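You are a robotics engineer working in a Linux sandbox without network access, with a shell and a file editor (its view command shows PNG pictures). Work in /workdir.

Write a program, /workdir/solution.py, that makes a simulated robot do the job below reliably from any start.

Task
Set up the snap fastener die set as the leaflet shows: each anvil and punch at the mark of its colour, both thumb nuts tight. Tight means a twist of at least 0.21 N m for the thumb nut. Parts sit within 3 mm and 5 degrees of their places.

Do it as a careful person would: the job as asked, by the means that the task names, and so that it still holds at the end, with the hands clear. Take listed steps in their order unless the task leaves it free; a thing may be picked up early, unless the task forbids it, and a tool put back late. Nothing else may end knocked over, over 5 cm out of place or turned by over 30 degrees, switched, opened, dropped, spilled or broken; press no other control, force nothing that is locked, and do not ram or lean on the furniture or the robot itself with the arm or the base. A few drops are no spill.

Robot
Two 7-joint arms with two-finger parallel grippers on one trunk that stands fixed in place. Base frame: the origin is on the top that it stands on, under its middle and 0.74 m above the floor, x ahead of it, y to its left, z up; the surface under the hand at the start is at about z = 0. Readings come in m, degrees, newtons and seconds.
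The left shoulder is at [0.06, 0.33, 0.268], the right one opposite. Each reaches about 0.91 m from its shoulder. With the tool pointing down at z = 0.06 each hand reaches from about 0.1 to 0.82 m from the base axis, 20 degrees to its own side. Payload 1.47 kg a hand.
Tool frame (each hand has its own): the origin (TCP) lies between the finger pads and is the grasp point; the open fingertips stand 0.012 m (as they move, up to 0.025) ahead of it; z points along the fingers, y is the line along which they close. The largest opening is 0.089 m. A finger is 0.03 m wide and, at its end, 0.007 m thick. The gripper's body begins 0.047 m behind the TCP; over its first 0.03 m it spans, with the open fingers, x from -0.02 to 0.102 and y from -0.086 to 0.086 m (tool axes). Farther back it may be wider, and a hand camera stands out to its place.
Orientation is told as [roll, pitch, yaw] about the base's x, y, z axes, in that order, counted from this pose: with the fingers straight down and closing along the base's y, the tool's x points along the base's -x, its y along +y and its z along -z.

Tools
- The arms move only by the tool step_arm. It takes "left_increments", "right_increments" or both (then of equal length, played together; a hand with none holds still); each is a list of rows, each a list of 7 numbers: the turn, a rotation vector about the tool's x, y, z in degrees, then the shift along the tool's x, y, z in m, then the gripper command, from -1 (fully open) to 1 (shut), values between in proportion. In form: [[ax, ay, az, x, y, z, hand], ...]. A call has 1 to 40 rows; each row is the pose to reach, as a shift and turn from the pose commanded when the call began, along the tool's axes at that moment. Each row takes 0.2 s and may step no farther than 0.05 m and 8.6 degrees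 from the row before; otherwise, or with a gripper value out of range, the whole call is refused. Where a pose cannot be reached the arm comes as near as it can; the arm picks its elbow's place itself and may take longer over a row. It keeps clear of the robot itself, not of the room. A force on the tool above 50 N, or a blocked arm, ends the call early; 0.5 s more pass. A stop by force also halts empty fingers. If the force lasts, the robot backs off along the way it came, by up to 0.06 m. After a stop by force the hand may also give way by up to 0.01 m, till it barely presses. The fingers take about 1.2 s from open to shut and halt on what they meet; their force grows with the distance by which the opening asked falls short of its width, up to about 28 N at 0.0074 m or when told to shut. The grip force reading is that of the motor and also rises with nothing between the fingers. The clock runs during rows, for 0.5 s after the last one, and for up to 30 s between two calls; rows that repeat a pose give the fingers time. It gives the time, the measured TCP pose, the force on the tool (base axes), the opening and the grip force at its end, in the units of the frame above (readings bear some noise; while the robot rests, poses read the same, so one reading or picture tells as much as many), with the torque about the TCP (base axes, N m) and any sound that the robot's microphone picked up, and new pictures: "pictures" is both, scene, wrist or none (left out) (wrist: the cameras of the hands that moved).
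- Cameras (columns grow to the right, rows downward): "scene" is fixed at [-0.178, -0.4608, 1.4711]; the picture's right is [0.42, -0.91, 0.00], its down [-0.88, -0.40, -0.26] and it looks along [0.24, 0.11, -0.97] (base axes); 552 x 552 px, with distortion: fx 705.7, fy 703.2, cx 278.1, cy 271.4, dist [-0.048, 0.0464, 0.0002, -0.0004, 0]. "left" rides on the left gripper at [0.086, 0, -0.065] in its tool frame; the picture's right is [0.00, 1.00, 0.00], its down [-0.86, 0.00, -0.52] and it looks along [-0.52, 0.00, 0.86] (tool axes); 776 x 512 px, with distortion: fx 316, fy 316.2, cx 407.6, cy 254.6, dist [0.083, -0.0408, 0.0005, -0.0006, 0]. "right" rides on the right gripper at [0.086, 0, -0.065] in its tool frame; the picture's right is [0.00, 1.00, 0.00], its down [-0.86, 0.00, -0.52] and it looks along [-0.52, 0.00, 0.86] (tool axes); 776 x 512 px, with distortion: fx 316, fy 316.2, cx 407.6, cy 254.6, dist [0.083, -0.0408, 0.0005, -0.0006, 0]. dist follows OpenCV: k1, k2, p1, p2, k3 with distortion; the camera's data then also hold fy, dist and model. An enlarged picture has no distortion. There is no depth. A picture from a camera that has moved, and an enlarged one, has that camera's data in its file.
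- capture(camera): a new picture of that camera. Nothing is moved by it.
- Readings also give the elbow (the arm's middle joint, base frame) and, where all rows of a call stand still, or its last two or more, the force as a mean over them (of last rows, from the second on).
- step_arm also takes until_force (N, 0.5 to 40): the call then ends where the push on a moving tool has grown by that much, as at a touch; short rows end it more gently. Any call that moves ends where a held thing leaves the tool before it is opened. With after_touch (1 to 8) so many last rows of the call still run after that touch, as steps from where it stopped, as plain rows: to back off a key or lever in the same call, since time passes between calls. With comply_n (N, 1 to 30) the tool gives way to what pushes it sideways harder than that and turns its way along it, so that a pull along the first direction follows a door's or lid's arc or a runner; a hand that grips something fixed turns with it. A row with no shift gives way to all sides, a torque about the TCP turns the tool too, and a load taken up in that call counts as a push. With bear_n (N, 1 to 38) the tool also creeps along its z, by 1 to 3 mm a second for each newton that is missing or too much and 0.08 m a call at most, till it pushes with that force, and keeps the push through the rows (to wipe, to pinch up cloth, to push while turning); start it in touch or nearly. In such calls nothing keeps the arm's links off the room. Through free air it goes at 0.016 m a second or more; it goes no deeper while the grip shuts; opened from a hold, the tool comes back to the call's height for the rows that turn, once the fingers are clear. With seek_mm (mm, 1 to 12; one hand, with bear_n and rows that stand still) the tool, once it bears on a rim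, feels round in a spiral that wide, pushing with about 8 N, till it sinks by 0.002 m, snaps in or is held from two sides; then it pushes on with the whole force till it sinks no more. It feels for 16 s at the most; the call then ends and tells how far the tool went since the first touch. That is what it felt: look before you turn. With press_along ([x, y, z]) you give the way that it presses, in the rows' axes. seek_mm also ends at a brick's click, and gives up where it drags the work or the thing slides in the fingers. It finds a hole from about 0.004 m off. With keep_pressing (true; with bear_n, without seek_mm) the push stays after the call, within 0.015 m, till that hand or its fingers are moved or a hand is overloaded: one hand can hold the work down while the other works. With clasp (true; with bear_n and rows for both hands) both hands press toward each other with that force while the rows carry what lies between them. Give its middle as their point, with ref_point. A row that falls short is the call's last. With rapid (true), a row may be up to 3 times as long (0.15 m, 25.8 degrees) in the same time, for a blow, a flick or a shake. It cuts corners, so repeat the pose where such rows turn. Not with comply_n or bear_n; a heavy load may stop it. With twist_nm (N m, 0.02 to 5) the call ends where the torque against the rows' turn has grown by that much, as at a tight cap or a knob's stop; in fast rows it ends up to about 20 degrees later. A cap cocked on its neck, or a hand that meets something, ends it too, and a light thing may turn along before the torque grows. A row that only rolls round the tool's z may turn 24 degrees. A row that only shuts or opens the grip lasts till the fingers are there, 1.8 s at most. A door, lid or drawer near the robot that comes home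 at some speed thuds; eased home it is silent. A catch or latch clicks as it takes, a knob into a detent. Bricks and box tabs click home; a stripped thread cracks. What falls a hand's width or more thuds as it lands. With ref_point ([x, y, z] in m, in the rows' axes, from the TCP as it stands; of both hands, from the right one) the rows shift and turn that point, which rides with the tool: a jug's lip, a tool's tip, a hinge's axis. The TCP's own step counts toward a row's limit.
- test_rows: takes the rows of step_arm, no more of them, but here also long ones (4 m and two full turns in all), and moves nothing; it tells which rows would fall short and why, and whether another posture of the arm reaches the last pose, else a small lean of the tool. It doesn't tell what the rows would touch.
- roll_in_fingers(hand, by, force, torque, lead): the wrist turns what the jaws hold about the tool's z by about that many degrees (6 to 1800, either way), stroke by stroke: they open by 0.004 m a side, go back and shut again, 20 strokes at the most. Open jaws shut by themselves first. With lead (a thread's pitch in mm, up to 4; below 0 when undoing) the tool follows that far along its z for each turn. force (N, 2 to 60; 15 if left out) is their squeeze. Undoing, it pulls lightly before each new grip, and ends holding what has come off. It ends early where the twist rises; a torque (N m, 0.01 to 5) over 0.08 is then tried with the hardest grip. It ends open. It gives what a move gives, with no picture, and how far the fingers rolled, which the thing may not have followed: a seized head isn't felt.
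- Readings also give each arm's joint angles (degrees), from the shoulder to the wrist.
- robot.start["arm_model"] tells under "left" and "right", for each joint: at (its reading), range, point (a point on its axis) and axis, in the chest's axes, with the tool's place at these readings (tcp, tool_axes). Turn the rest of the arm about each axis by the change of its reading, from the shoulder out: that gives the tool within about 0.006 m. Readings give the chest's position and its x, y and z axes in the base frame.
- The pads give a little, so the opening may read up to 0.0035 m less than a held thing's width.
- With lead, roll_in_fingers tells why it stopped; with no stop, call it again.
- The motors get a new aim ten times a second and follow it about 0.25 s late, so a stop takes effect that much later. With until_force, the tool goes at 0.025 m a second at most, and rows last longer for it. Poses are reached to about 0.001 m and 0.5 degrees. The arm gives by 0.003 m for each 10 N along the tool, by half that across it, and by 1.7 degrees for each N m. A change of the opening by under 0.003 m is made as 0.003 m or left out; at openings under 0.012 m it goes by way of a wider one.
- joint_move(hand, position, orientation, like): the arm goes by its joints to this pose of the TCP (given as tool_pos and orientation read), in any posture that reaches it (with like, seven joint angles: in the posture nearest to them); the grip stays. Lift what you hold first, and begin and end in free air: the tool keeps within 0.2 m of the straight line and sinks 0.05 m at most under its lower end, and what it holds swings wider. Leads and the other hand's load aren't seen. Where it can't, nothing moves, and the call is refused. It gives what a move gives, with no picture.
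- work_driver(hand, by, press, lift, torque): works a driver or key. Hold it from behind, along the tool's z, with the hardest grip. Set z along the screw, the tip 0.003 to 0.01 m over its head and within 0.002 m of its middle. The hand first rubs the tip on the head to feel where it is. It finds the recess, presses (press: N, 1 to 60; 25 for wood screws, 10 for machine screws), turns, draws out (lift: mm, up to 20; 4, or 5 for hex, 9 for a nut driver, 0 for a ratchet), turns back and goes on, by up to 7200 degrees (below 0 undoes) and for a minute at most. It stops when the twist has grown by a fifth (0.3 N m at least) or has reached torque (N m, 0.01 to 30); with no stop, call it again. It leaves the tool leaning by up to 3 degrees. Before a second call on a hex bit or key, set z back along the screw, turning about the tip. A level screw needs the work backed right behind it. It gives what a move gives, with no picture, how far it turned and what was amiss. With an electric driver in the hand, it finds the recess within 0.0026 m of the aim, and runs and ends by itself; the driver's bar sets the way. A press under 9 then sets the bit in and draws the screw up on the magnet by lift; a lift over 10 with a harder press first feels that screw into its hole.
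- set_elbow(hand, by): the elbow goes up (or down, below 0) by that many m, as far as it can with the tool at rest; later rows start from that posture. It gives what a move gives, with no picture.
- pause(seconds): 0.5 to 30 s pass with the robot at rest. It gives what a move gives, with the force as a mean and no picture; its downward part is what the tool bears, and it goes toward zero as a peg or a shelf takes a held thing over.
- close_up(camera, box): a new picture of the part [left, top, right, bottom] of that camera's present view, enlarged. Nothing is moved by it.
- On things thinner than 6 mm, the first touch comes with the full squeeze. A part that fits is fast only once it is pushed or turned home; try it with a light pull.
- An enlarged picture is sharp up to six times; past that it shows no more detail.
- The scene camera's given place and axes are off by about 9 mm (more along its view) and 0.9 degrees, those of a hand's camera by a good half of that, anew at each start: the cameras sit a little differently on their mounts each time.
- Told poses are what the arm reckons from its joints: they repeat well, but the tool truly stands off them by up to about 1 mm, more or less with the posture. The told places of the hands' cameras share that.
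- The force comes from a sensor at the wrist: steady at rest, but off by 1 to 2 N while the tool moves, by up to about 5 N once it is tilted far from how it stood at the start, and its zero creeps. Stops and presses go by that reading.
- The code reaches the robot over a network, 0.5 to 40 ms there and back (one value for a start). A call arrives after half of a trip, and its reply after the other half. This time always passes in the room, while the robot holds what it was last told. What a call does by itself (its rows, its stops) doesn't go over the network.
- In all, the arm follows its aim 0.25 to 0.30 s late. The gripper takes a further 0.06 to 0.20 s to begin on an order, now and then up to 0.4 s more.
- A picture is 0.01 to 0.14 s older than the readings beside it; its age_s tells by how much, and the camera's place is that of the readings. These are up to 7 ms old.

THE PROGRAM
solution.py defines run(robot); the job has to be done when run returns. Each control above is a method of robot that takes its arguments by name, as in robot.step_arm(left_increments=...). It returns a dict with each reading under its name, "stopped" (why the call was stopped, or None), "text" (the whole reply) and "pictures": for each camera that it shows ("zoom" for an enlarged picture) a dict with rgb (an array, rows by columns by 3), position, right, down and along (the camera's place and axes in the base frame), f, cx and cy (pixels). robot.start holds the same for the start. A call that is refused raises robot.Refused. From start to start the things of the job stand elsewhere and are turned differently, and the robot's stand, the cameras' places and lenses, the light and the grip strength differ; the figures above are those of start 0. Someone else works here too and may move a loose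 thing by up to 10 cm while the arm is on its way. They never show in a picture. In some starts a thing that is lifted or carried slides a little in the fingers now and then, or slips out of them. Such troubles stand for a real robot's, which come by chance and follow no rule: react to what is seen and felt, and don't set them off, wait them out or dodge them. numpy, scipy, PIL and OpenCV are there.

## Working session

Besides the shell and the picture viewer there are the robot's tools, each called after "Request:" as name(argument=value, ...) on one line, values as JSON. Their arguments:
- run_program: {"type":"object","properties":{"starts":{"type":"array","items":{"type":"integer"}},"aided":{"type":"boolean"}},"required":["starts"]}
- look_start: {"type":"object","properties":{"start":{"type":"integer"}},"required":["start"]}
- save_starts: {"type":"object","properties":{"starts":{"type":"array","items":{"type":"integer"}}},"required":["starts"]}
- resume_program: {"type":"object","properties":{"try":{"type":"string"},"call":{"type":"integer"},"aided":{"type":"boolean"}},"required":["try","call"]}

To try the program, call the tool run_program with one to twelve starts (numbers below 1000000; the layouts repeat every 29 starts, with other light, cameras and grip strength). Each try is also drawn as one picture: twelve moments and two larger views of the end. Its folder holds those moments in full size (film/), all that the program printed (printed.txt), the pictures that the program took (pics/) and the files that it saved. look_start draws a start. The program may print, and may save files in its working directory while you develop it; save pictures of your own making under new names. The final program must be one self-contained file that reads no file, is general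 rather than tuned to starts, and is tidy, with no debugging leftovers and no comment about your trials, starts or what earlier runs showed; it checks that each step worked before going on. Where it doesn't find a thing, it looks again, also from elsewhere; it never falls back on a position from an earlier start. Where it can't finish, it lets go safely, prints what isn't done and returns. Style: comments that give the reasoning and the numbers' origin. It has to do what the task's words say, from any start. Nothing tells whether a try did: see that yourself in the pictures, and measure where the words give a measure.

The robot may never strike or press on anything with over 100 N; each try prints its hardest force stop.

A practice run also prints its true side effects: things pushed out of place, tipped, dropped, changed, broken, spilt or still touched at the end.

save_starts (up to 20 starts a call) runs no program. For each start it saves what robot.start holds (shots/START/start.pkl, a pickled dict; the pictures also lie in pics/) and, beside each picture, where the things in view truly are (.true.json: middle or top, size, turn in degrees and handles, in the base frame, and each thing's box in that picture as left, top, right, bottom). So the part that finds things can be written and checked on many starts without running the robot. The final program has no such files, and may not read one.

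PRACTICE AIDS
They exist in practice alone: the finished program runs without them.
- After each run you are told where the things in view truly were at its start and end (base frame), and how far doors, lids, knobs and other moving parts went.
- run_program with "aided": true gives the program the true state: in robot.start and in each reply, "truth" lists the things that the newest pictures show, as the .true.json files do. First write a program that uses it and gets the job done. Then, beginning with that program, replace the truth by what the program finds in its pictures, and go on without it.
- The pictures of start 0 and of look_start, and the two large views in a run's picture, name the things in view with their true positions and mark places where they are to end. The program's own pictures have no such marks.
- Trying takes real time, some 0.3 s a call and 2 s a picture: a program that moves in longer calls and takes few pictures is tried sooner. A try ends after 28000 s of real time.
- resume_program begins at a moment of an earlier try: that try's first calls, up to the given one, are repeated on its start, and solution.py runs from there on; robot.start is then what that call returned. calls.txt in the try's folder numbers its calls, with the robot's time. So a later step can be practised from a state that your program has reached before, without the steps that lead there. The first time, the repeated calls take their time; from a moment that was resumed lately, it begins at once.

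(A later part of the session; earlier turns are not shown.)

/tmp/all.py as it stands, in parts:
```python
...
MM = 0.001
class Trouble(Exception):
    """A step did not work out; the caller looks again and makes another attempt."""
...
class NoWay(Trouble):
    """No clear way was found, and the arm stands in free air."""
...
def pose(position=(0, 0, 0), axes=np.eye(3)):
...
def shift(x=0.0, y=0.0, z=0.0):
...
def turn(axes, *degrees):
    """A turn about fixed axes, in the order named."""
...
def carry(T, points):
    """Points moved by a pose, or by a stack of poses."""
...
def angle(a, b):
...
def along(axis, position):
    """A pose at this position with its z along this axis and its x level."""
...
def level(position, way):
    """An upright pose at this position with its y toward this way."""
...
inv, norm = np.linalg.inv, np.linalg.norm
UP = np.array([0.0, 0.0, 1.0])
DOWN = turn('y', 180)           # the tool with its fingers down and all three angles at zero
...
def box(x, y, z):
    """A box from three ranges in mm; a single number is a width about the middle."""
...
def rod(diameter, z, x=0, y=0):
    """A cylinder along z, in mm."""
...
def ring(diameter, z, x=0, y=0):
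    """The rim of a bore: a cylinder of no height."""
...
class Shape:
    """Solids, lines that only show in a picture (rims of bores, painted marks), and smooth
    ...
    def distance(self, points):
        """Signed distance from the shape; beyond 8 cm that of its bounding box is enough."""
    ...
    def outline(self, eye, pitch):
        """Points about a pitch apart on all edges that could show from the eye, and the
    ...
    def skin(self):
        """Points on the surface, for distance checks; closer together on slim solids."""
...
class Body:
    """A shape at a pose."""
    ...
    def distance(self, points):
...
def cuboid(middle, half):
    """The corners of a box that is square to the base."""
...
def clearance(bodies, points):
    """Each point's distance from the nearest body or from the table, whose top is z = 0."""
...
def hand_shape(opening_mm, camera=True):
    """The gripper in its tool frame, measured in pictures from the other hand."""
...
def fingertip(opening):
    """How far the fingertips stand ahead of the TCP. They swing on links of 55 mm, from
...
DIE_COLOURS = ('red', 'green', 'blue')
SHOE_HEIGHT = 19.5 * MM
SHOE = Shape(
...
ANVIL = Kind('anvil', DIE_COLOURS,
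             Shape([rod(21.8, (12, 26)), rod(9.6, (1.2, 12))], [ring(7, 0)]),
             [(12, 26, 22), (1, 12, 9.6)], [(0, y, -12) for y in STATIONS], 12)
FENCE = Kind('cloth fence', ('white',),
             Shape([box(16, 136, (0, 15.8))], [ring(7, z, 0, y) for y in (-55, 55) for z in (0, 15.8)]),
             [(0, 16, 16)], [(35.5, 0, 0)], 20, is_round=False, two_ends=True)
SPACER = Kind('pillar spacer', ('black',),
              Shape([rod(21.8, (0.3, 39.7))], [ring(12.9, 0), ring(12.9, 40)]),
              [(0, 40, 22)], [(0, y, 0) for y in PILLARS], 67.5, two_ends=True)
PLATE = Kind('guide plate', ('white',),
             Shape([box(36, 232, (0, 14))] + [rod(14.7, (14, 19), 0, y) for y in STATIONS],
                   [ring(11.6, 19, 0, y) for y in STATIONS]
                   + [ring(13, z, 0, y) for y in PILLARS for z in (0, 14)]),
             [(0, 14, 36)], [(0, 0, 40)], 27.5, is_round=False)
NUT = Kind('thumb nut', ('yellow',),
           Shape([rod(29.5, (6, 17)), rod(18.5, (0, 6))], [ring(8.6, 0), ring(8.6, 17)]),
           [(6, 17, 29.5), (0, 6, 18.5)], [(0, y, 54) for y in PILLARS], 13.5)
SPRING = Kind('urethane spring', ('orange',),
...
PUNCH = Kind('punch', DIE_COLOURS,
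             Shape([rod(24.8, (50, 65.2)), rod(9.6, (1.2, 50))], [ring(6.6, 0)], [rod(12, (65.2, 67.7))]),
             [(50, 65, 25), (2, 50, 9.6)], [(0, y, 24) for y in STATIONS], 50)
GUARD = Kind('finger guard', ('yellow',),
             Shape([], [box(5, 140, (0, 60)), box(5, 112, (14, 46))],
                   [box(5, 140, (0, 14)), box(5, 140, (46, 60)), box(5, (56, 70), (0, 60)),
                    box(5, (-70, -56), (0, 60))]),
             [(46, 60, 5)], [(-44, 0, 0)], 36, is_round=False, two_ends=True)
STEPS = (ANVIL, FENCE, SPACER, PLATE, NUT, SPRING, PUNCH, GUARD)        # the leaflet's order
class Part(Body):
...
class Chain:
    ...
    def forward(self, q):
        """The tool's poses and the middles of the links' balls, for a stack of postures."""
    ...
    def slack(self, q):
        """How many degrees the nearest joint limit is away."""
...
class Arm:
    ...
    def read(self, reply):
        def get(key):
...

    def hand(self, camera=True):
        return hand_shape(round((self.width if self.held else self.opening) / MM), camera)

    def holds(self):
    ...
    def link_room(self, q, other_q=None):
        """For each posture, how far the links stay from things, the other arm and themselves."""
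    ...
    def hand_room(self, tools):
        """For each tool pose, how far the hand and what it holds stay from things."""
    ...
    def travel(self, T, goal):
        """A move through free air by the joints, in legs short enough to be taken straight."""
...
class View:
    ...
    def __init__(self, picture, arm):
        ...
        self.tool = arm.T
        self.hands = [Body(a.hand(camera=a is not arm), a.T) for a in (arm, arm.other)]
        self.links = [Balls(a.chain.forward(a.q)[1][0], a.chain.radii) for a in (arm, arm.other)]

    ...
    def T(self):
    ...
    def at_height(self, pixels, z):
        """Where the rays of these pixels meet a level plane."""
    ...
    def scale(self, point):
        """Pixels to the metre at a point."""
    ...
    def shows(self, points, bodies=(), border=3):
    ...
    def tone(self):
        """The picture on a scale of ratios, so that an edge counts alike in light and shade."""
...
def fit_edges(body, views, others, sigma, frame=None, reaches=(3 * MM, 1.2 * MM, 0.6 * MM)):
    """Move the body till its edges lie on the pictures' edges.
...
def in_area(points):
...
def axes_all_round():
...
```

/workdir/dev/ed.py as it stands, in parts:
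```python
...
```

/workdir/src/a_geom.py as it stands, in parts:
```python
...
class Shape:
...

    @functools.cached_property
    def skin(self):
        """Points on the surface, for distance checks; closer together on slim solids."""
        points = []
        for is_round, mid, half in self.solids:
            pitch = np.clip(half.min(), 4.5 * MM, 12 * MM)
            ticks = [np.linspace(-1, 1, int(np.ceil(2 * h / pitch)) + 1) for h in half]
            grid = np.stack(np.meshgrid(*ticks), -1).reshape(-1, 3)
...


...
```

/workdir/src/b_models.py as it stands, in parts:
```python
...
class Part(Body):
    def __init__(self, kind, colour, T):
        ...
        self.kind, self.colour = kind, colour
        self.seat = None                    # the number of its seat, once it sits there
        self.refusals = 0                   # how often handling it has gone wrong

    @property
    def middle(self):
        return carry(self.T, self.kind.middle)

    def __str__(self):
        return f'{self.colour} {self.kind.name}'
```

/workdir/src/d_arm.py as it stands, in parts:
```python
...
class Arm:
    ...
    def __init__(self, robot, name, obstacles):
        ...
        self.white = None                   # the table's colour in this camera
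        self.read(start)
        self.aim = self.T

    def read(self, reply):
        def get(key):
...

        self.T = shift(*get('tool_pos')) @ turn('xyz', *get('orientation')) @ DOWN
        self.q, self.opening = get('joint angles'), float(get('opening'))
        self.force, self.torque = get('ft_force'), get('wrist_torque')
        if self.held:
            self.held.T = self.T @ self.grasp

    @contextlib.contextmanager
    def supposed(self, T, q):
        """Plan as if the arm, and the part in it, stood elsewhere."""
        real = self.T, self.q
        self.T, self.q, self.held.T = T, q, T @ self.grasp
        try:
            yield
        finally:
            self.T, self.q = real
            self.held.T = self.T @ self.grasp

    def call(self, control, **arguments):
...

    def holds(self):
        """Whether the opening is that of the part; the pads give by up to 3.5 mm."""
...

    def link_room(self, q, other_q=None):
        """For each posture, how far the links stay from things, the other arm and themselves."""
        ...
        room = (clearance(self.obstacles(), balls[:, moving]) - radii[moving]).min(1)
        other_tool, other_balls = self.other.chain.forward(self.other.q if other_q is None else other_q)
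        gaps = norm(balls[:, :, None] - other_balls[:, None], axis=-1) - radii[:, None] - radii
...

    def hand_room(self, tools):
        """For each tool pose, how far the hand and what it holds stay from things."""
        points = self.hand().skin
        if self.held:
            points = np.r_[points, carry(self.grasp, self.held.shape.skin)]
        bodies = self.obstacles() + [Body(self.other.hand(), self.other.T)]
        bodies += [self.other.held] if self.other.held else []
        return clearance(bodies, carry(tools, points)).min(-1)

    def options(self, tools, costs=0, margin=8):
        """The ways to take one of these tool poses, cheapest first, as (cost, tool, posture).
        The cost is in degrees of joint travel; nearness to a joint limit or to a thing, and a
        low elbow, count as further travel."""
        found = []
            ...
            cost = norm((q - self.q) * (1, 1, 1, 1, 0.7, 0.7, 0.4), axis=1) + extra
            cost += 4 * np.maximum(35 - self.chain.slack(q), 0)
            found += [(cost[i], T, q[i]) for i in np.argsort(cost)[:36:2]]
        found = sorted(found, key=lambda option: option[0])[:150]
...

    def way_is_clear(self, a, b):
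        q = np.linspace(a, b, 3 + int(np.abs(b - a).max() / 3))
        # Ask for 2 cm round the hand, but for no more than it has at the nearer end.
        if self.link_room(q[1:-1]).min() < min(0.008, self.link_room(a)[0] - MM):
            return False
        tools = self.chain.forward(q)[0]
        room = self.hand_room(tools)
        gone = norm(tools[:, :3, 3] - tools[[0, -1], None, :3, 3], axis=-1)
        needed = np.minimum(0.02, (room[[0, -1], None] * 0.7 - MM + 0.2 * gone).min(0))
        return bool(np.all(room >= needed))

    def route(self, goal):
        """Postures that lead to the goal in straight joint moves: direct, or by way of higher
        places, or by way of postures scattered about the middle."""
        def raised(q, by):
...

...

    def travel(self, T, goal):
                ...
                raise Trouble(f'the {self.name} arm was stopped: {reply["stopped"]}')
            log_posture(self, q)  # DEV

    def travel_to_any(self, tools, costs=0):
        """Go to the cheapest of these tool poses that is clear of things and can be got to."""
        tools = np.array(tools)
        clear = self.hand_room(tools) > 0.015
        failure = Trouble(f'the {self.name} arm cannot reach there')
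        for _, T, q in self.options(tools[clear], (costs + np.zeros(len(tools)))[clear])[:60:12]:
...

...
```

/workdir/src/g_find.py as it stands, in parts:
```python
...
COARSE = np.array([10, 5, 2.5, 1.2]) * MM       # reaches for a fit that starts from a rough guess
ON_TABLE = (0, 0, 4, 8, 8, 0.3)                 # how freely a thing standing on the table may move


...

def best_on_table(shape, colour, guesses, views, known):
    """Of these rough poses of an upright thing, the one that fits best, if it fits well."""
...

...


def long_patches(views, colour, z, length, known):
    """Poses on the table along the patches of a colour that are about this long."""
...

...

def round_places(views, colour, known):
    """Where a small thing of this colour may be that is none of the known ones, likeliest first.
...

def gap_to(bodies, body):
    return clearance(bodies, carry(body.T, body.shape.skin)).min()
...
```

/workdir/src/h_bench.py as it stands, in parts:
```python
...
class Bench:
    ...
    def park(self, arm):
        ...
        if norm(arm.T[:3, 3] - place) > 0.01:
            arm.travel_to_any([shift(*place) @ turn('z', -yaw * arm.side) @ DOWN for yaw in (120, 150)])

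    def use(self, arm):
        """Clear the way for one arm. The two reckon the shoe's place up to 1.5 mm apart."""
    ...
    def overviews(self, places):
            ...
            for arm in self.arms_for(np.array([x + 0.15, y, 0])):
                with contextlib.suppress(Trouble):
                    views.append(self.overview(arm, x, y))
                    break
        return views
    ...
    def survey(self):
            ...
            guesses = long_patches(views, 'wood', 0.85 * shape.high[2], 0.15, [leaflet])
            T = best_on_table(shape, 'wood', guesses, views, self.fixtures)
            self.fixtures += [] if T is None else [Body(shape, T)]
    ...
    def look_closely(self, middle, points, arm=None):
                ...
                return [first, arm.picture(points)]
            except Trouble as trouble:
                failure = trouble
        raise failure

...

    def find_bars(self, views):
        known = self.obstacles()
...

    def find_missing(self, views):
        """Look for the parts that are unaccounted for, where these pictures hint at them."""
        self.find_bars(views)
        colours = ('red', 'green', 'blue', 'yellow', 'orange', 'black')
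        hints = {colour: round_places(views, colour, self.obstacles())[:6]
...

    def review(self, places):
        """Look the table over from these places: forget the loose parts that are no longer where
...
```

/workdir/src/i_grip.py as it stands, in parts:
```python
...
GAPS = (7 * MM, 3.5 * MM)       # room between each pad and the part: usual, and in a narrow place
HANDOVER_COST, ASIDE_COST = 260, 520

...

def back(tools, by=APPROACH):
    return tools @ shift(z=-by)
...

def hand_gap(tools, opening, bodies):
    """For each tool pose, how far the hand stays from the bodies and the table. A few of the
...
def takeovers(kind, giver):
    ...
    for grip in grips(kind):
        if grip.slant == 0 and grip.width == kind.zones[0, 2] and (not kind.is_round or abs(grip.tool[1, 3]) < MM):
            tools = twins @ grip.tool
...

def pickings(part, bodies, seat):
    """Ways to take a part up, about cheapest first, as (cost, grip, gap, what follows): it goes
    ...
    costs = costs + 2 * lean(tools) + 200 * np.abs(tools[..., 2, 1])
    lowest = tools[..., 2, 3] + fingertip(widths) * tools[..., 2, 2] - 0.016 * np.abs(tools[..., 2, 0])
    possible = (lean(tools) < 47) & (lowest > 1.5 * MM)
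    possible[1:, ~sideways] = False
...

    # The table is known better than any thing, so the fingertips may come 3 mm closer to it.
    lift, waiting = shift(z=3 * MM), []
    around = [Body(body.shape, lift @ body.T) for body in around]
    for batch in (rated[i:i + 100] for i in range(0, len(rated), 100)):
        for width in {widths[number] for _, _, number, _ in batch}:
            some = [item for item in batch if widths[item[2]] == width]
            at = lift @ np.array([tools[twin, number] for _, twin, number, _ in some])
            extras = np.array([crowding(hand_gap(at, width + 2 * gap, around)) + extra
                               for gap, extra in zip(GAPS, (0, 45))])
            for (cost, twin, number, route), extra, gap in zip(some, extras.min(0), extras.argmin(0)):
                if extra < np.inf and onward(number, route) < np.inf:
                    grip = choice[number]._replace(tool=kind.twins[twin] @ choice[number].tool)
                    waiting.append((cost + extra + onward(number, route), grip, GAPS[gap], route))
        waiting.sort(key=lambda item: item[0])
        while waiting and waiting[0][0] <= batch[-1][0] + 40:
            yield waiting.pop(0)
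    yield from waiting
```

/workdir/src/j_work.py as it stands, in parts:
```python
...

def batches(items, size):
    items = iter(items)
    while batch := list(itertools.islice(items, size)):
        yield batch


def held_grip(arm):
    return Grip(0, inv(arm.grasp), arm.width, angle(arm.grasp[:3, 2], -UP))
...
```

```bash
cd /workdir && cp -r src /workdir/dev/src_v1 && grep -n "roll_in" runs/013_start9/replies.txt | cut -c1-900; sed -n '426,434p' runs/013_start9/calls.txt; grep -n "bear_n" runs/013_start9/replies.txt | cut -c1-700; grep -n "left the" runs/013_start9/replies.txt | cut -c1-500
```

```text
310:429 right roll_in_fingers {'hand': 'right', 'by': 1800, 'force': 15, 'torque': 0.3, 'lead': 1.25} [[0.2955, -0.2099, 0.1083], [-0.4, 0.5, -0.5], [-0.08, -0.07, 0.0], 0.0445] None ['fingers rolled: 869.0', 'strokes: 8']
311:430 right roll_in_fingers {'hand': 'right', 'by': 1800, 'force': 15, 'torque': 0.3, 'lead': 1.25} [[0.2948, -0.2103, 0.1068], [-0.5, 0.8, -0.5], [-0.12, -0.09, 0.0], 0.0445] None ['fingers rolled: 880.0', 'strokes: 6']
312:431 right roll_in_fingers {'hand': 'right', 'by': 1800, 'force': 15, 'torque': 0.3, 'lead': 1.25} [[0.2951, -0.2103, 0.1043], [-0.2, 0.3, -0.1], [-0.03, -0.05, 0.01], 0.0445] None ['fingers rolled: 500.0', 'strokes: 7']
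313:432 right roll_in_fingers {'hand': 'right', 'by': 1800, 'force': 15, 'torque': 0.3, 'lead': 1.25} [[0.2948, -0.2103, 0.1042], [-0.2, 0.7, -0.5], [-0.12, -0.05, 0.01], 0.0445] the twist at the wrist rose to the torque asked for ['fingers rolled: 1.0', 'strokes: 2']
422:541 right roll_in_fingers {'hand': 'right', 'by': 1800, 'force': 15, 'torque': 0.3, 'lead': 1.25} [[0.2955, -0.0099, 0.1051], [-0.2, 0.0, 0.4], [0.01, -0.03, 0.01], 0.0445] None ['fingers rolled: 1010.0', 'strokes: 7']
423:542 right roll_in_fingers {'hand': 'right', 'by': 1800, 'force': 15, 'torque': 0.3, 'lead': 1.25} [[0.295, -0.0092, 0.103], [-0.6, 0.3, 0.9], [-0.04, -0.1, 0.01], 0.0445] None ['fingers rolled: 900.0', 'strokes: 6']
424:543 right roll_in_fingers {'hand': 'right', 'by': 1800, 'force': 15, 'torque': 0.3, 'lead': 1.25} [[0.2951, -0.0104, 0.1014], [-0.3, 0.3, 0.6], [-0.04, -0.05, -0.01], 0.0436] the twist at the wrist rose to the torque asked for ['fingers rolled: 232.0', 'strokes: 4']
426 690.0 s close_up
427 691.1 s step_arm
428 692.6 s step_arm
429 756.2 s roll_in_fingers
430 817.9 s roll_in_fingers
431 878.8 s roll_in_fingers
432 891.1 s roll_in_fingers
433 892.3 s step_arm
434 893.5 s step_arm
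172:291 right step_arm {'right_increments': (3, [0.0, -0.0, 0.0, 0.0, -0.0, 0.0, 1.0]), 'bear_n': 12, 'seek_mm': 3, 'press_along': [-0.6427922870825216, -0.0013426917786897906, 0.7660393415784916]} [[0.2813, -0.1417, 0.0489], [2.0, -2.7, 9.2], [-0.15, -0.13, -0.06], 0.0216] None ['the right tool went since the first touch: [-0.0024, -0.0001, 0.0]']
264:383 right step_arm {'right_increments': (3, [-0.0, 0.0, -0.0, 0.0, 0.0, 0.0, 1.0]), 'bear_n': 12, 'seek_mm': 3, 'press_along': [0.027398546569218668, 0.002649879858540242, 0.9996210771000327]} [[0.2959, -0.2096, 0.0668], [-0.6, 0.2, 0.6], [-0.07, -0.08, 0.0], 0.0216] stopped in row 3 (right hand): it sank and bears again, or is held from two sides; the commanded pose is now the measured one ['the right tool went since the first touch: [-0.001, -0.0007, -0.0244]']
450:569 right step_arm {'right_increments': (3, [-0.0, -0.0, 0.0, 0.0, -0.0, 0.0, 1.0]), 'bear_n': 12, 'seek_mm': 3, 'press_along': [0.014450793947915864, -0.0017650358507624937, 0.9998940239859024]} [[0.2959, -0.1547, 0.1032], [-0.6, -0.3, 1.8], [-0.02, -0.08, 0.01], 0.0245] stopped in row 3 (right hand): it sank and bears again, or is held from two sides; the commanded pose is now the measured one ['the right tool went since the first touch: [0.0002, 0.002, -0.005]']
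207:326 left step_arm {'left_increments': (5, [0.0, 0.0, -0.0, 0.0, 0.0, -0.07, 1.0])} [[0.4493, -0.0798, 0.1185], [0.4, -0.3, -0.4], [0.03, 0.07, -0.02], 0.0] stopped in row 5 (left hand): the held thing left the tool; the commanded pose is now the measured one []
352:471 right step_arm {'right_increments': (5, [0.0, 0.0, 0.0, 0.0, 0.0, -0.07, 1.0])} [[0.3837, -0.4629, 0.0998], [-0.1, 0.1, -0.1], [-0.03, -0.02, -0.01], 0.0] stopped in row 5 (right hand): the held thing left the tool; the commanded pose is now the measured one []
```

```bash
cd /workdir/dev && cat > t24.py <<'E'
from off import *
V=load3('013_start9')
show(grid([pic(V,i,False) for i in (6,10,11,23,24,25)],3,(517,341)))
E
python3 t24.py
```

```text
(no output)
```

View /workdir/view/v.png

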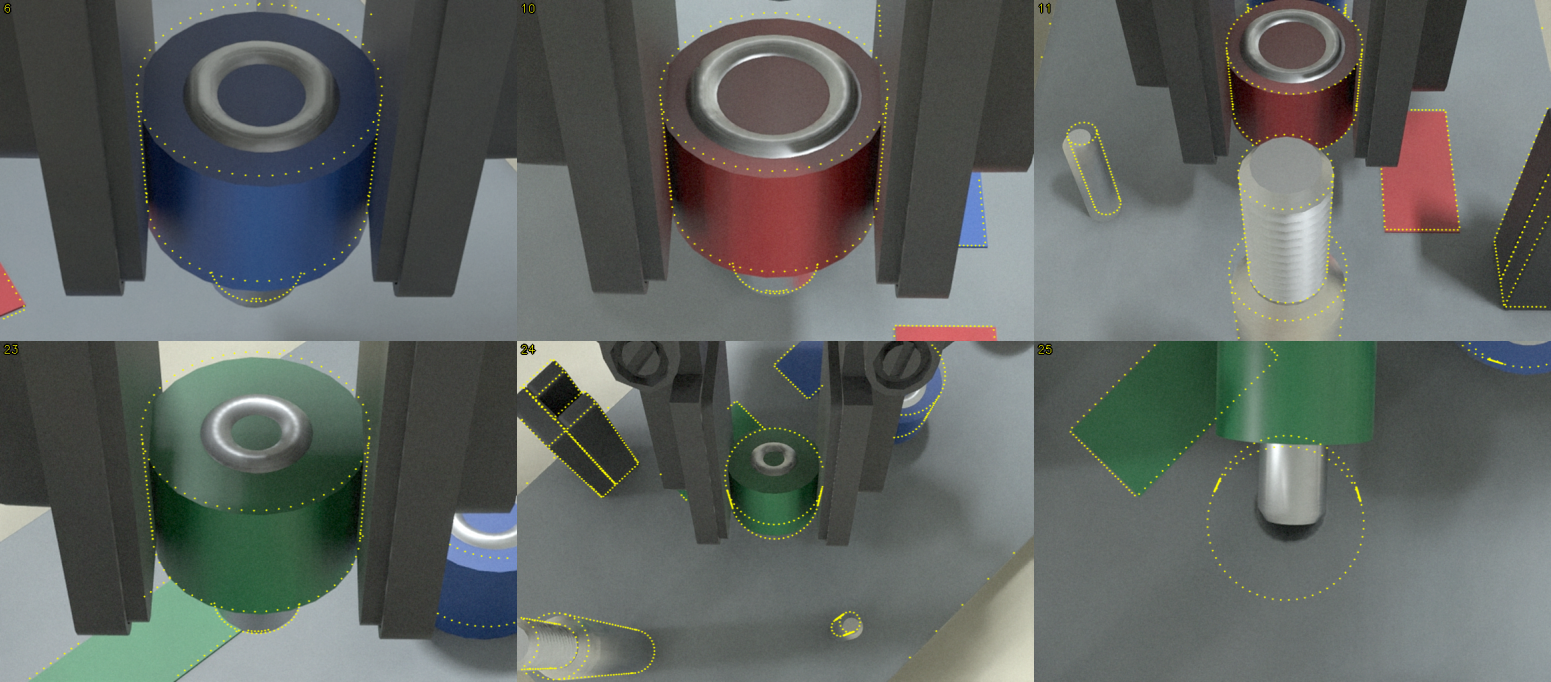

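```bash
cd /workdir/dev && python3 - <<'E'
from ed import *
sub('b',"SHOE_HEIGHT = 19.5 * MM","SHOE_HEIGHT = 20 * MM")
sub('b',"rod(21.8, (12, 26))","rod(21.95, (12, 26))")
sub('b',"rod(21.8, (0.3, 39.7))], [ring(12.9, 0), ring(12.9, 40)]","rod(21.95, (0.2, 39.8))], [ring(12.8, 0), ring(12.8, 40)]")
sub('b',"rod(18.5, (0, 6))]","rod(19.5, (0, 6))]")
sub('b',"(0, 6, 18.5)]","(0, 6, 19.5)]")
sub('b',"""Shape([], [box(5, 140, (0, 60)), box(5, 112, (14, 46))],
                   [box(5, 140, (0, 14)), box(5, 140, (46, 60)), box(5, (56, 70), (0, 60)),
                    box(5, (-70, -56), (0, 60))]),
             [(46, 60, 5)]""","""Shape([], [box(4.6, 139.5, (0, 60)), box(4.6, 111.5, (14, 46))],
                   [box(4.6, 139.5, (0, 14)), box(4.6, 139.5, (46, 60)),
                    box(4.6, (55.7, 69.7), (0, 60)), box(4.6, (-69.7, -55.7), (0, 60))]),
             [(46, 60, 4.6)]""")
sub('e',"""        self.hands = [Body(a.hand(camera=a is not arm), a.T) for a in (arm, arm.other)]
""","""        # Pads that press on a part look sunk into it; they must not count as hiding its outline.
        self.hands = [Body(a.hand(camera=a is not arm, wider=-3 * MM if a.held else 0), a.T)
                      for a in (arm, arm.other)]
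""")
sub('d',"""    def hand(self, camera=True):
        return hand_shape(round((self.width if self.held else self.opening) / MM), camera)
""","""    def hand(self, camera=True, wider=0):
        return hand_shape(round(((self.width if self.held else self.opening) + wider) / MM), camera)
""")
E
cat > t25.py <<'E'
from off import *
V=load3('013_start9')
for i in (6,7,10,11,14,20,23,24,27,28,37,38,41,42,45,46,49,50,68,72,76,77,80,81):
    m=V[i].meta; s=m['state']; F,P=bodies_of(s); ai=0 if m['hand']=='left' else 1; a=s['arms'][ai]
    if a['held'] is None: print(i,'not held'); continue
    part=P[a['held']]; known=F+[p for p in P if p is not part]; start=part.T; pinch=m['tool']@shift(z=0.015); out=[]
    for dw in (0,-3,-6):
        V[i].hands[0]=Body(hand_shape(max(round(m['opening']*1e3)+dw,0),False),m['tool'])
        part.T=start; sc=refit(part,[V[i]],known,(0.3,1.5,0.3,0.8,0.4,3),pinch)
        out.append(f"{sc:.2f} {six(inv(pinch)@part.T@inv(start)@pinch)[[1,3,4,5]].round(1)}")
    print(i,part,*[f'{o:32s}' for o in out])
E
python3 t25.py
```

```text
6 blue anvil 0.93 [-0.4  0.2 -0.1  1. ]       0.85 [-0.3  0.4 -0.1  0.7]       0.92 [-0.3  0.4 -0.1  0.8]      
7 blue anvil 0.86 [ 0.3 -0.7 -0.1  0.3]       0.92 [ 0.3 -0.3 -0.1 -0. ]       0.88 [ 0.4 -0.3 -0.1 -0. ]      
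10 red anvil 0.66 [-0.4 -0.2  0.1  1. ]       0.73 [-0.4 -0.2  0.1  0.9]       0.75 [-0.4 -0.2  0.1  1. ]      
11 red anvil 0.68 [ 0.1 -0.4  0.4  0.6]       0.75 [0.3 0.  0.4 0.2]           0.73 [0.3 0.1 0.3 0.2]          
14 green anvil 0.75 [ 0.1 -0.1  0.  -0.4]       0.76 [ 0.1 -0.1  0.  -0.4]       0.76 [ 0.  -0.1  0.  -0.5]      
20 green anvil 0.80 [-0.2  0.9 -0.1  0.4]       0.80 [-0.3  0.9 -0.1  0.4]       0.81 [-0.3  1.  -0.1  0.3]      
23 green anvil 0.61 [-0.3 -1.4 -0.1  1.9]       0.69 [-0.3 -1.3 -0.   1.7]       0.71 [-0.3 -1.2 -0.   1.7]      
24 green anvil 0.55 [-1.6 -0.5 -0.3 -0.3]       0.63 [-0.2 -0.5  0.4 -0.2]       0.67 [-0.8 -0.6  0.2 -0.2]      
27 white cloth fence 0.93 [ 0.2 -0.1 -0.4 -1. ]       0.98 [ 0.2 -0.1 -0.4 -1. ]       0.99 [ 0.2 -0.1 -0.4 -1. ]      
28 white cloth fence 0.97 [-0.1  0.2  0.1  0.4]       1.00 [-0.1  0.2  0.1  0.4]       1.00 [-0.1  0.2  0.1  0.4]      
37 black pillar spacer 0.98 [-0.4  0.7  0.2  0.5]       0.97 [-0.4  0.6  0.2  0.6]       0.97 [-0.4  0.6  0.2  0.6]      
38 black pillar spacer 0.85 [ 0.2 -0.8 -0.2  0.3]       0.90 [ 0.1 -0.8 -0.2  0.2]       0.89 [ 0.1 -0.8 -0.2  0.2]      
41 black pillar spacer 0.94 [-0.4 -0.9  0.2 -0.3]       0.94 [-0.4 -0.5  0.1 -0.7]       0.96 [-0.4 -0.5  0.  -0.7]      
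42 black pillar spacer 0.87 [-0.7 -1.  -0.1  1.2]       0.90 [-0.8 -0.8 -0.2  1. ]       0.90 [-1.  -0.6 -0.2  0.8]      
45 white guide plate 0.81 [-0.   0.2 -0.  -0.3]       0.81 [-0.   0.2 -0.  -0.3]       0.80 [-0.   0.2 -0.  -0.3]      
46 white guide plate 0.82 [0.  0.3 0.1 0. ]           0.81 [0.  0.3 0.2 0. ]           0.81 [0.  0.3 0.2 0. ]          
49 yellow thumb nut 0.93 [ 0.6 -0.2 -0.1  0.3]       0.96 [ 0.6 -0.2 -0.   0.3]       0.98 [ 0.6 -0.1 -0.   0.2]      
50 yellow thumb nut 0.95 [0.1 0.4 0.1 0.7]           0.95 [0.1 0.5 0.2 0.7]           1.00 [0.1 0.5 0.2 0.6]          
68 yellow thumb nut 0.83 [ 1.3 -1.4  0.2  1. ]       0.82 [ 1.2 -1.4  0.1  1. ]       0.85 [ 1.2 -1.4  0.1  1. ]      
72 yellow thumb nut 0.79 [ 1.5 -1.3  0.1  0.9]       0.80 [ 1.5 -1.3  0.1  0.9]       0.82 [ 1.4 -1.4  0.1  0.9]      
76 yellow thumb nut 0.73 [ 0.9 -0.4 -0.1 -0.1]       0.70 [ 0.9 -0.5  0.   0. ]       0.74 [ 0.8 -0.4  0.  -0.1]      
77 yellow thumb nut 0.77 [-0.1 -0.4  0.2  0.4]       0.75 [-0.2 -0.5  0.2  0.4]       0.76 [-0.3 -0.4  0.2  0.4]      
80 orange urethane spring 0.93 [ 0.7 -1.5  0.4  1.1]       1.00 [ 0.7 -1.3  0.4  0.8]       1.00 [ 0.6 -1.2  0.4  0.8]      
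81 orange urethane spring 0.88 [ 0.   0.1 -0.4 -0.2]       0.98 [ 0.1  0.3 -0.4 -0.4]       0.98 [-0.   0.3 -0.4 -0.4]      
```

```bash
cd /workdir/dev && python3 - <<'E'
from ed import *
sub('e',"""        # Pads that press on a part look sunk into it; they must not count as hiding its outline.
        self.hands = [Body(a.hand(camera=a is not arm, wider=-3 * MM if a.held else 0), a.T)
""","""        # Pads that press on a part look sunk into it, and hide that much more of its outline.
        self.hands = [Body(a.hand(camera=a is not arm, wider=-4 * MM if a.held else 0), a.T)
""")
E
python3 - <<'E'
from util import *
d=json.load(open('/workdir/allt.json')); ims=[]
for k in ('2','6','8','13','14','15','18','19','1'):
    p=loadpic(f'/workdir/shots/{k}/pics/000_left') if os.path.exists(f'/workdir/shots/{k}/pics/000_left.png') else None
    for t in d[k]:
        if t['name']=='punch' and (t['tilt'] not in (81,) and not(t['tilt']==0 and t['centre'][2]>0.036)) or (t['name']=='anvil' and t['tilt']==59):
            u=proj(p,t['centre'])
            if not(20<u[0]<756 and 20<u[1]<492): q=loadpic(f'/workdir/shots/{k}/pics/000_scene'); u=proj(q,t['centre']); r=35
            else: q=p; r=70
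            im=cv2.getRectSubPix(q['rgb'],(2*r,2*r),tuple(u.astype(float))); ims.append(label(cv2.resize((255*(im/255.)**0.7).astype(np.uint8),(300,300),interpolation=cv2.INTER_CUBIC),f"{k} {t['name']} {t['tilt']}"))
show(grid(ims,5))
E
```

```text
(no output)
```

View /workdir/view/v.png

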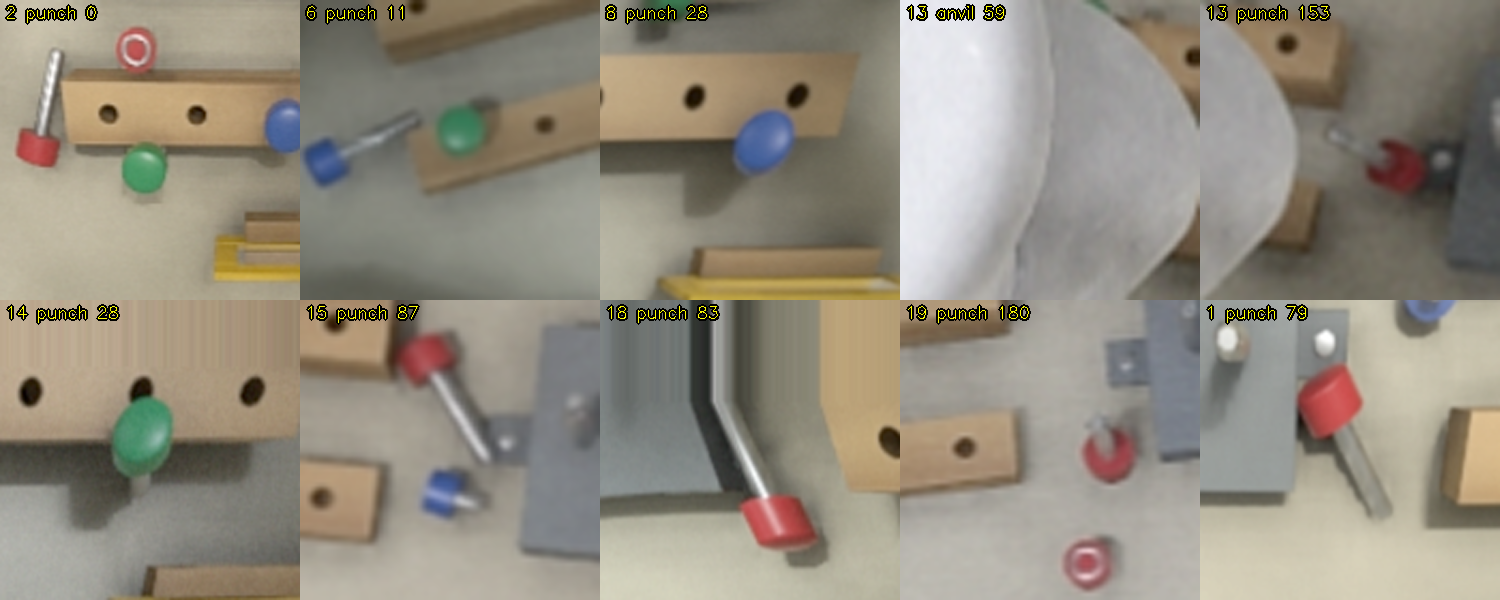

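```bash
cd /workdir/dev && python3 - <<'E'
from ed import *
# ---------------------------------------------------------------- arm
sub('d','''        """Plan as if the arm, and the part in it, stood elsewhere."""
        real = self.T, self.q
        self.T, self.q, self.held.T = T, q, T @ self.grasp
        try:
            yield
        finally:
            self.T, self.q = real
            self.held.T = self.T @ self.grasp
''','''        """Plan as if the arm, and the part in it, stood elsewhere."""
        real = self.T, self.q
        self.stand(T, q)
        try:
            yield
        finally:
            self.stand(*real)
''')
sub('d','''        self.T = shift(*get('tool_pos')) @ turn('xyz', *get('orientation')) @ DOWN
        self.q, self.opening = get('joint angles'), float(get('opening'))
        self.force, self.torque = get('ft_force'), get('wrist_torque')
        if self.held:
            self.held.T = self.T @ self.grasp
''','''        self.stand(shift(*get('tool_pos')) @ turn('xyz', *get('orientation')) @ DOWN, get('joint angles'))
        self.opening = float(get('opening'))
        self.force, self.torque = get('ft_force'), get('wrist_torque')  # DEV

    def stand(self, T, q):
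        self.T, self.q = T, q
        if self.held:
            self.held.T = T @ self.grasp
''')
sub('d','''        self.read(start)
        self.aim = self.T
''','''        self.read(start)
        self.aim = self.T                   # the pose last commanded
        self.parked = self.T, self.q
''')
sub('d','''    def link_room(self, q, other_q=None):''','''    def link_room(self, q):''')
sub('d','''self.other.chain.forward(self.other.q if other_q is None else other_q)''','''self.other.chain.forward(self.other.q)''')
sub('d','''        The cost is in degrees of joint travel; nearness to a joint limit or to a thing, and a
        low elbow, count as further travel."""''','''        The cost is in degrees of joint travel. Nearness to a joint limit or to a thing counts as
        further travel; so do a low elbow and a nearly straight wrist, which is singular."""''')
sub('d','''            cost += 4 * np.maximum(35 - self.chain.slack(q), 0)
''','''            cost += 4 * np.maximum(35 - self.chain.slack(q), 0) + 6 * np.clip(40 - q[:, 5], 0, 40)
''')
between('d','''        # Ask for 2 cm round the hand, but''','''    def route(''','''        if self.link_room(q[1:-1]).min() < min(0.008, self.link_room(a)[0] - MM):
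            return False
        tools = self.chain.forward(q)[0]
        gone = norm(tools[:, :3, 3] - tools[[0, -1], None, :3, 3], axis=-1)
        # The hand keeps 2 cm from known things, and 7 cm over the table for the sake of unknown
        # ones. Near the way's ends it needs no more than it has there.
        return all(np.all(room >= np.minimum(usual, (0.7 * room[[0, -1], None] - MM + 0.2 * gone).min(0)))
                   for room, usual in ((self.hand_room(tools), 0.02),
                                       (carry(tools, self.skin())[..., 2].min(1), 0.07)))

''')
sub('d','''        """For each tool pose, how far the hand and what it holds stay from things."""
        points = self.hand().skin
        if self.held:
            points = np.r_[points, carry(self.grasp, self.held.shape.skin)]
''','''        """For each tool pose, how far the hand and what it holds stay from things."""
''')
sub('d','''clearance(bodies, carry(tools, points)).min(-1)''','''clearance(bodies, carry(tools, self.skin())).min(-1)''')
sub('d','''    def holds(self):''','''    def skin(self):
        """Points on the hand and on what it holds, in the tool's frame."""
        held = [carry(self.grasp, self.held.shape.skin)] if self.held else []
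        return np.vstack([self.hand().skin, *held])

    def holds(self):''')
sub('d','''            log_posture(self, q)  # DEV
''','''            log_posture(self, q)  # DEV
            if np.abs(self.q - q).max() > 30:
                raise NoWay(f'the {self.name} arm has taken another posture')
''')
sub('d','''        failure = Trouble(f'the {self.name} arm cannot reach there')''','''        failure = NoWay(f'the {self.name} arm cannot reach there')''')
sub('d','''            except Trouble as trouble:
                failure = trouble
        raise failure''','''            except NoWay as trouble:
                failure = trouble
        raise failure''')

# ---------------------------------------------------------------- models
between('b','''        self.seat = None                    # the number''','''    @property
    def middle''','''        self.seat = None                    # the number of its seat, once it sits there

''')
sub('b','''    def __str__(self):''','''    @property
    def points(self):
        return carry(self.T, self.shape.skin[::3])

    def sits_at(self, seat):
        """Whether it is at this pose, by the task's 3 mm and 5 degrees less the error of a fit."""
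        poses = seat @ self.kind.twins
        corners = cuboid((self.shape.low + self.shape.high) / 2, (self.shape.high - self.shape.low) / 2)
        ends = corners * UP if self.kind.is_round else corners
        off = norm(carry(poses, ends) - carry(self.T, ends), axis=-1).max(1)
        return bool(np.any((off < 2.6 * MM) & (angle(poses[:, :3, 2], self.T[:3, 2]) < 4)))

    def __str__(self):''')

# ---------------------------------------------------------------- finding
sub('g','''ON_TABLE = (0, 0, 4, 8, 8, 0.3)                 # how freely a thing standing on the table may move
''','''# How freely a fit may turn (degrees) and shift (mm) a thing, along the base's axes.
ON_TABLE, TUMBLED = (0, 0, 4, 8, 8, 0.3), (8, 8, 4, 8, 8, 6)
''')
between('g','''def best_on_table(''','''def long_patches(''','''def restless(body, known):
    """How much it counts against a pose that it reaches into the table or rests on nothing."""
    points = carry(body.T, body.shape.skin)
    off = max(-points[:, 2].min(), clearance(known, points).min())
    return np.clip(0.06 * (off / MM - 1.5), 0, 0.3)


def best_fit(shape, colour, guesses, views, known, sigma=ON_TABLE):
    """Of these rough poses of a long thing, the one that fits best, if it fits well."""
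    def rated(T, reaches):
        points = carry(T, shape.skin[::20]) + MM * UP
        best = sorted(views, key=lambda view: -view.shows(points, known).sum() * view.scale(T[:3, 3]))[:3]
        T, share = fit_edges(Body(shape, T), best, known, sigma, pose(points.mean(0)), reaches)
        if clearance(known, carry(T, shape.skin[::5])).min() < -6.5 * MM:
            return 0, T
        share *= min(0.3 + colour_share(Body(shape, T), colour, best, known), 1)
        return share - restless(Body(shape, T), known) * (sigma is TUMBLED), T

    tried = []
    for T in guesses:
        if in_area(T[:3, 3]) and not any(
                norm(T[:3, 3] - other[:3, 3]) < 5 * MM and abs(T[:3, 1] @ other[:3, 1]) > 0.996
                and T[:3, 2] @ other[:3, 2] > 0.98 for other in tried):
            tried.append(T)
    fits = sorted((rated(T, COARSE) for T in tried), key=lambda fit: -fit[0])[:3]
    # A fit can catch on a shadow or a neighbour, so the best ones start again from all round.
    fits += [rated(T @ shift(x, y), COARSE[1:]) for _, T in fits
             for x in (-0.015, -0.006, 0, 0.006, 0.015) for y in (-0.008, 0, 0.008)]
    score, T = max(fits, key=lambda fit: fit[0], default=(0, None))
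    log('   best fit', colour, round(float(score), 2), len(tried), T is not None and six(T))  # DEV
    return T if score > 0.58 else None


''')
between('g','''def gap_to(''',None,'''def identify(kinds, colour, middles, views, known):
    """The round part, in whatever attitude, whose coloured body is about at one of these
    places; or None."""
    rated = []
    for middle in middles:
        rough = []
        for kind, axis in itertools.product(kinds, axes_all_round()):
            part = Part(kind, colour, along(axis, middle) @ shift(*-kind.middle))
            if (kind.flip is None or axis[2] > -0.01) and part.points[:, 2].min() > -0.012:
                part.T, share = fit_edges(part, views, known, (8, 8, 0, 2.5, 2.5, 2.5),
                                          along(axis, middle), (4 * MM,))
                rough.append((share, part))
        rough.sort(key=lambda item: -item[0])
        rated += [(refit(part, views, known) - restless(part, known), part) for _, part in rough[:12]]
        rated.sort(key=lambda item: -item[0])
        if rated and rated[0][0] > 0.66:
            break
    log('   identify', colour, [(p.kind.name, round(float(s), 2), round(float(angle(p.T[:3, 2], UP)))) for s, p in rated[:6]])  # DEV
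    return straighten(rated[0][1]) if rated and rated[0][0] > 0.5 else None
''')
sub('g','''def round_places(''','''def tumbled_bars(kind, views, known):
    """Poses of a bar, rolled onto any of its sides, along the straight edges of about its length
    that belong to no known thing."""
    length, corners = 2 * kind.shape.high[1], kind.shape.skin[kind.shape.skin[:, 1] == kind.shape.high[1]]
    rolls = {FENCE: (0, 90), PLATE: (0, 170, 190), GUARD: (0, 35, 65, 90, 115, 145)}[kind]
    for view in views:
        grey = cv2.normalize(view.tone.mean(2), None, 0, 255, cv2.NORM_MINMAX, cv2.CV_8U)
        segments = cv2.createLineSegmentDetector().detect(grey)[0]
        for a, b in view.at_height(segments, 0.01).reshape(-1, 2, 3):
            line = np.linspace(a, b, 7)
            if not (0.5 < norm(b - a) / length < 1.2 and in_area(line).all()
                    and view.shows(line, known).mean() > 0.7 and np.median(clearance(known, line)) > 4 * MM):
                continue
            spare = max(length - norm(b - a), 0) / 2
            for roll, y in itertools.product(rolls, (-spare, spare) if spare > 6 * MM else [0]):
                section = carry(turn('y', roll), corners)
                for x in (section[:, 0].min(), section[:, 0].max()):
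                    yield (level((a + b) / 2 * (1, 1, 0), b - a) @ shift(-x, y, -section[:, 2].min())
                           @ turn('y', roll))


def round_places(''')

# ---------------------------------------------------------------- bench
sub('h','''yaw * arm.side) @ DOWN for yaw in (120, 150)])
''','''yaw * arm.side) @ DOWN for yaw in (120, 150)])
            arm.parked = arm.T, arm.q
''')
sub('h',"T = best_on_table(shape, 'wood', guesses, views, self.fixtures)","T = best_fit(shape, 'wood', guesses, views, self.fixtures)")
between('h','''    def find_bars(''','''    def find_missing(''','''    def examine_bar(self, kind, guesses, sigma):
        """Look closely at a bar that may be in one of these poses, and note it if so."""
        points = carry(np.array(guesses), kind.shape.skin[::10]).reshape(-1, 3)
        views = self.look_closely(points.mean(0), points)
        T = best_fit(kind.shape, kind.colours[0], guesses, views, self.obstacles(), sigma)
        self.parts += [] if T is None else [Part(kind, kind.colours[0], T)]

    def find_bars(self, views, tumbled):
        """A bar that stands as it should shows by its colour or by its two holes. One that may
        have fallen is searched for by its edges, and seen from near in every attitude."""
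        known = self.obstacles()
        for kind, guesses in (
                (GUARD, (T @ shift(z=5 * MM) for T in long_patches(views, 'yellow', 0.045, 0.14, known))),
                (PLATE, hole_pairs(views, 0.014, 0.2, known)),
                (FENCE, hole_pairs(views, 0.016, 0.11, known))):
            if kind not in self.missing(kind.colours[0]):
                continue
            sigma = TUMBLED if tumbled else ON_TABLE
            guesses = [*guesses, *(tumbled_bars(kind, views, self.obstacles()) if tumbled else [])]
            T = best_fit(kind.shape, kind.colours[0], guesses, views, self.obstacles(), sigma)
            if T is not None:
                axis = pose((kind.shape.low + kind.shape.high) / 2)
                rolls = (0, 90, 180, 270) if tumbled and kind is not GUARD else (0,)
                with contextlib.suppress(Trouble):
                    self.examine_bar(kind, [T @ axis @ turn('y', roll) @ inv(axis) for roll in rolls], sigma)

    def examine(self, colour, places):
        """Look closely at places near one another where a round part of this colour may be, and
        note it if so."""
        kinds = [kind for kind in self.missing(colour) if kind.is_round]
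        reach, middle = 0.045 if PUNCH in kinds else 0.025, np.mean(places, 0)
        views = self.look_closely(middle, np.vstack([cuboid(place + 0.01 * UP, (reach, reach, 0.02))
                                                     for place in places]))
        known = self.obstacles()
        nearer = [place for place in round_places(views, colour, known) if norm(place - middle) < 0.03]
        part = identify(kinds, colour, [*nearer[:2], *places], views, known)
        log('examine', colour, places[0], nearer, part)  # DEV
        self.parts += [part] if part else []

''')
sub('h','''    def find_missing(self, views):''','''    def find_missing(self, views, tumbled=False):''')
sub('h','''        self.find_bars(views)
''','''        self.find_bars(views, tumbled)
''')
sub('h','''                with contextlib.suppress(Trouble):
                    self.examine(colour, place)
''','''                if self.lacking(colour) and clearance(self.obstacles(), place[None]) > 3 * MM:
                    with contextlib.suppress(Trouble):
                        self.examine(colour, [place])
''')
between('h','''    def review(''',None,'''    def forget_gone(self, parts, views):
        """Forget those of the parts that these pictures should show and do not."""
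        for part in parts:
            known = self.obstacles(part)
            best = sorted((view for view in views if view.shows(part.points, known).mean() > 0.7),
                          key=lambda view: norm(view.eye - part.middle))[:3]
            if best and (score := refit(Part(part.kind, part.colour, part.T), best, known, np.ones(6))) < 0.45:
                log('  gone', part, score)  # DEV
                self.parts.remove(part)

    def review(self, places):
        """Look the table over from these places: forget the loose parts that are no longer where
        they were, and search for all that are unaccounted for."""
        views = self.overviews(places)
        self.forget_gone([part for part in self.parts if part.seat is None], views)
        self.find_missing(views, tumbled=True)

    def complete(self):
        return len(self.parts) == sum(len(kind.seats) for kind in STEPS)

    def find_again(self, part, guesses=()):
        """Search for a part whose pose is in doubt: first at these poses, then round about its
        last place, then on the whole table."""
        self.parts.remove(part)
        with contextlib.suppress(Trouble):
            if guesses and part.kind.is_round:
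                self.examine(part.colour, [carry(T, part.kind.middle) for T in guesses])
            elif guesses:
                self.examine_bar(part.kind, guesses, TUMBLED)
        for places in (part.middle[:2] + np.array([(0, 0), (-0.08, 0.13), (-0.08, -0.13)]),
                       self.survey_places(0.03)):
            if not self.complete():
                self.review(places)
''')

# ---------------------------------------------------------------- grips
between('i','''@functools.cache
def grips(kind):''','''def hand_gap(''','''def pinches(kind):
    """The pairs of faces that the pads can press on, as (frame midway between them, extent along
    the frame's z, width, slants to try). A fallen bar can also be taken by its top and bottom."""
    slants = range(-170, 181, 10) if kind.is_round else range(-30, 31, 10)
    upside_down = range(150, 211, 10) if kind is PLATE else []
    for low, high, width in kind.zones:
        frame = pose((low + high) / 2 * UP, [[0, 1, 0], [1, 0, 0], [0, 0, -1]])
        yield frame, high - low, width, [*slants, *upside_down]
    if kind in (FENCE, GUARD):
        half_width, _, height = kind.shape.high
        yield pose(height / 2 * UP, [[0, 0, 1], [1, 0, 0], [0, 1, 0]]), 2 * half_width, height, slants


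@functools.cache
def grips(kind):
    """All sound ways to pinch a part across its length, cheapest first."""
    found = []
    for frame, extent, width, slants in pinches(kind):
        # Where the pads can touch: along a line on a round part, all over the side of a bar.
        xs = [0] if kind.is_round else np.arange(-0.06, 0.061, 0.004)
        patch = np.array([(x, 0, z) for x in xs for z in np.arange(-extent / 2, extent / 2 + 1e-6, 0.5 * MM)])
        tip, hand = fingertip(width), hand_shape(round(width / MM))
        wider = carry(inv(frame), kind.shape.skin)
        wider = wider[np.abs(wider[:, 1]) > width / 2 + MM]
        asides = np.arange(-28, 29, 4) if kind.is_round else np.arange(-40, 41, 10)
        offsets = np.array([shift(aside * MM, 0, depth * MM - tip)
                            for aside in asides for depth in np.arange(-6, 25, 1.5)])
        for slant in slants:
            for tool in turn('y', slant) @ offsets:
                # A pad is 30 mm wide; what lies within 2.5 mm of its edges does not count, except
                # on a thing so thin that only the very tips can reach it.
                touch = carry(inv(tool), patch)
                on = ((np.abs(touch[:, 0]) < 0.0125) & (touch[:, 2] > -0.01)
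                      & (touch[:, 2] < tip - (2.5 if extent > 5 * MM else 0.5) * MM))
                length = np.ptp(patch[on, 2]) if on.any() else 0
                if length < min(4 * MM, extent / 2):
                    continue
                # The hand has to pass the part's wider portions on its way in.
                way_in = inv([tool, back(tool, 0.012), back(tool, 0.03)])
                if len(wider) and hand.distance(carry(way_in, wider)).min() < 1.5 * MM:
                    continue
                middle, tool = touch[on].mean(0), frame @ tool
                lever = norm(carry(tool, middle) - kind.middle) * (1 if kind.is_round else 2)
                cost = (12 * max(min(extent - 3 * MM, 0.012) - length, 0) + 4 * abs(middle[0])
                        + 8 * max(middle[2] + 6 * MM - tip, 0) + 1.5 * (tip - middle[2]) + lever) / MM
                # Held by its shank, a part should have its head on the camera's side.
                cost += 50 * (kind.is_round and width < kind.zones[0, 2] and carry(inv(tool), kind.middle)[0] < 0)
                found.append(Grip(cost, tool, width, round(lean(tool))))
    return sorted(found, key=lambda grip: grip.cost)


''')
sub('i',''' and (not kind.is_round or abs(grip.tool[1, 3]) < MM):''',''':''')
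sub('i','''def pickings(part, bodies, seat):''','''def pickings(part, bodies, seat, shoulders):''')
sub('i','''    lowest = tools[..., 2, 3]''','''    # The wrist, 0.27 m behind the TCP, is cramped right above an arm's base.
    wrists = back(tools, 0.27)[..., None, :2, 3]
    costs += 3000 * np.maximum(0.19 - norm(wrists - shoulders[:, :2], axis=-1).min(-1), 0)
    lowest = tools[..., 2, 3]''')
sub('i','''(lowest > 1.5 * MM)''','''(lowest > TIP_ROOM)''')
sub('i','''HANDOVER_COST, ASIDE_COST''','''TIP_ROOM = 0.7 * MM             # between the fingertips and the table
HANDOVER_COST, ASIDE_COST''')
between('i','''    # The table is known better than any thing''',None,'''    # The table is known better than any thing, so the fingertips may come 3 mm closer to it.
    lift, waiting, settled = shift(z=3 * MM), [], set()
    around = [Body(body.shape, lift @ body.T) for body in around]

    def bearing(twin, number, route):
        """Grips that differ only by a shift are alike for the arm; one good one of them will do."""
        return np.round(tools[twin, number, :3, :3], 2).tobytes(), widths[number], route

    for batch in batches((item for item in rated if bearing(*item[1:]) not in settled), 100):
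        for width in {widths[number] for _, _, number, _ in batch}:
            some = [item for item in batch if widths[item[2]] == width]
            at = lift @ np.array([tools[twin, number] for _, twin, number, _ in some])
            extras = np.array([crowding(hand_gap(at, width + 2 * gap, around)) + extra
                               for gap, extra in zip(GAPS, (0, 45))])
            for (cost, twin, number, route), extra, gap in zip(some, extras.min(0), extras.argmin(0)):
                if extra < np.inf and onward(number, route) < np.inf:
                    grip = choice[number]._replace(tool=kind.twins[twin] @ choice[number].tool)
                    waiting.append((cost + extra + onward(number, route), grip, GAPS[gap], route,
                                    bearing(twin, number, route)))
        waiting.sort(key=lambda item: item[0])
        while waiting and (waiting[0][0] <= batch[-1][0] + 40 or len(batch) < 100):
            *way, key = waiting.pop(0)
            if key not in settled:
                settled.add(key)
                yield way
''')
sub('i','''def back(tools''','''def batches(items, size):
    items = iter(items)
    while batch := list(itertools.islice(items, size)):
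        yield batch


def back(tools''')
E
```

```text
(no output)
```

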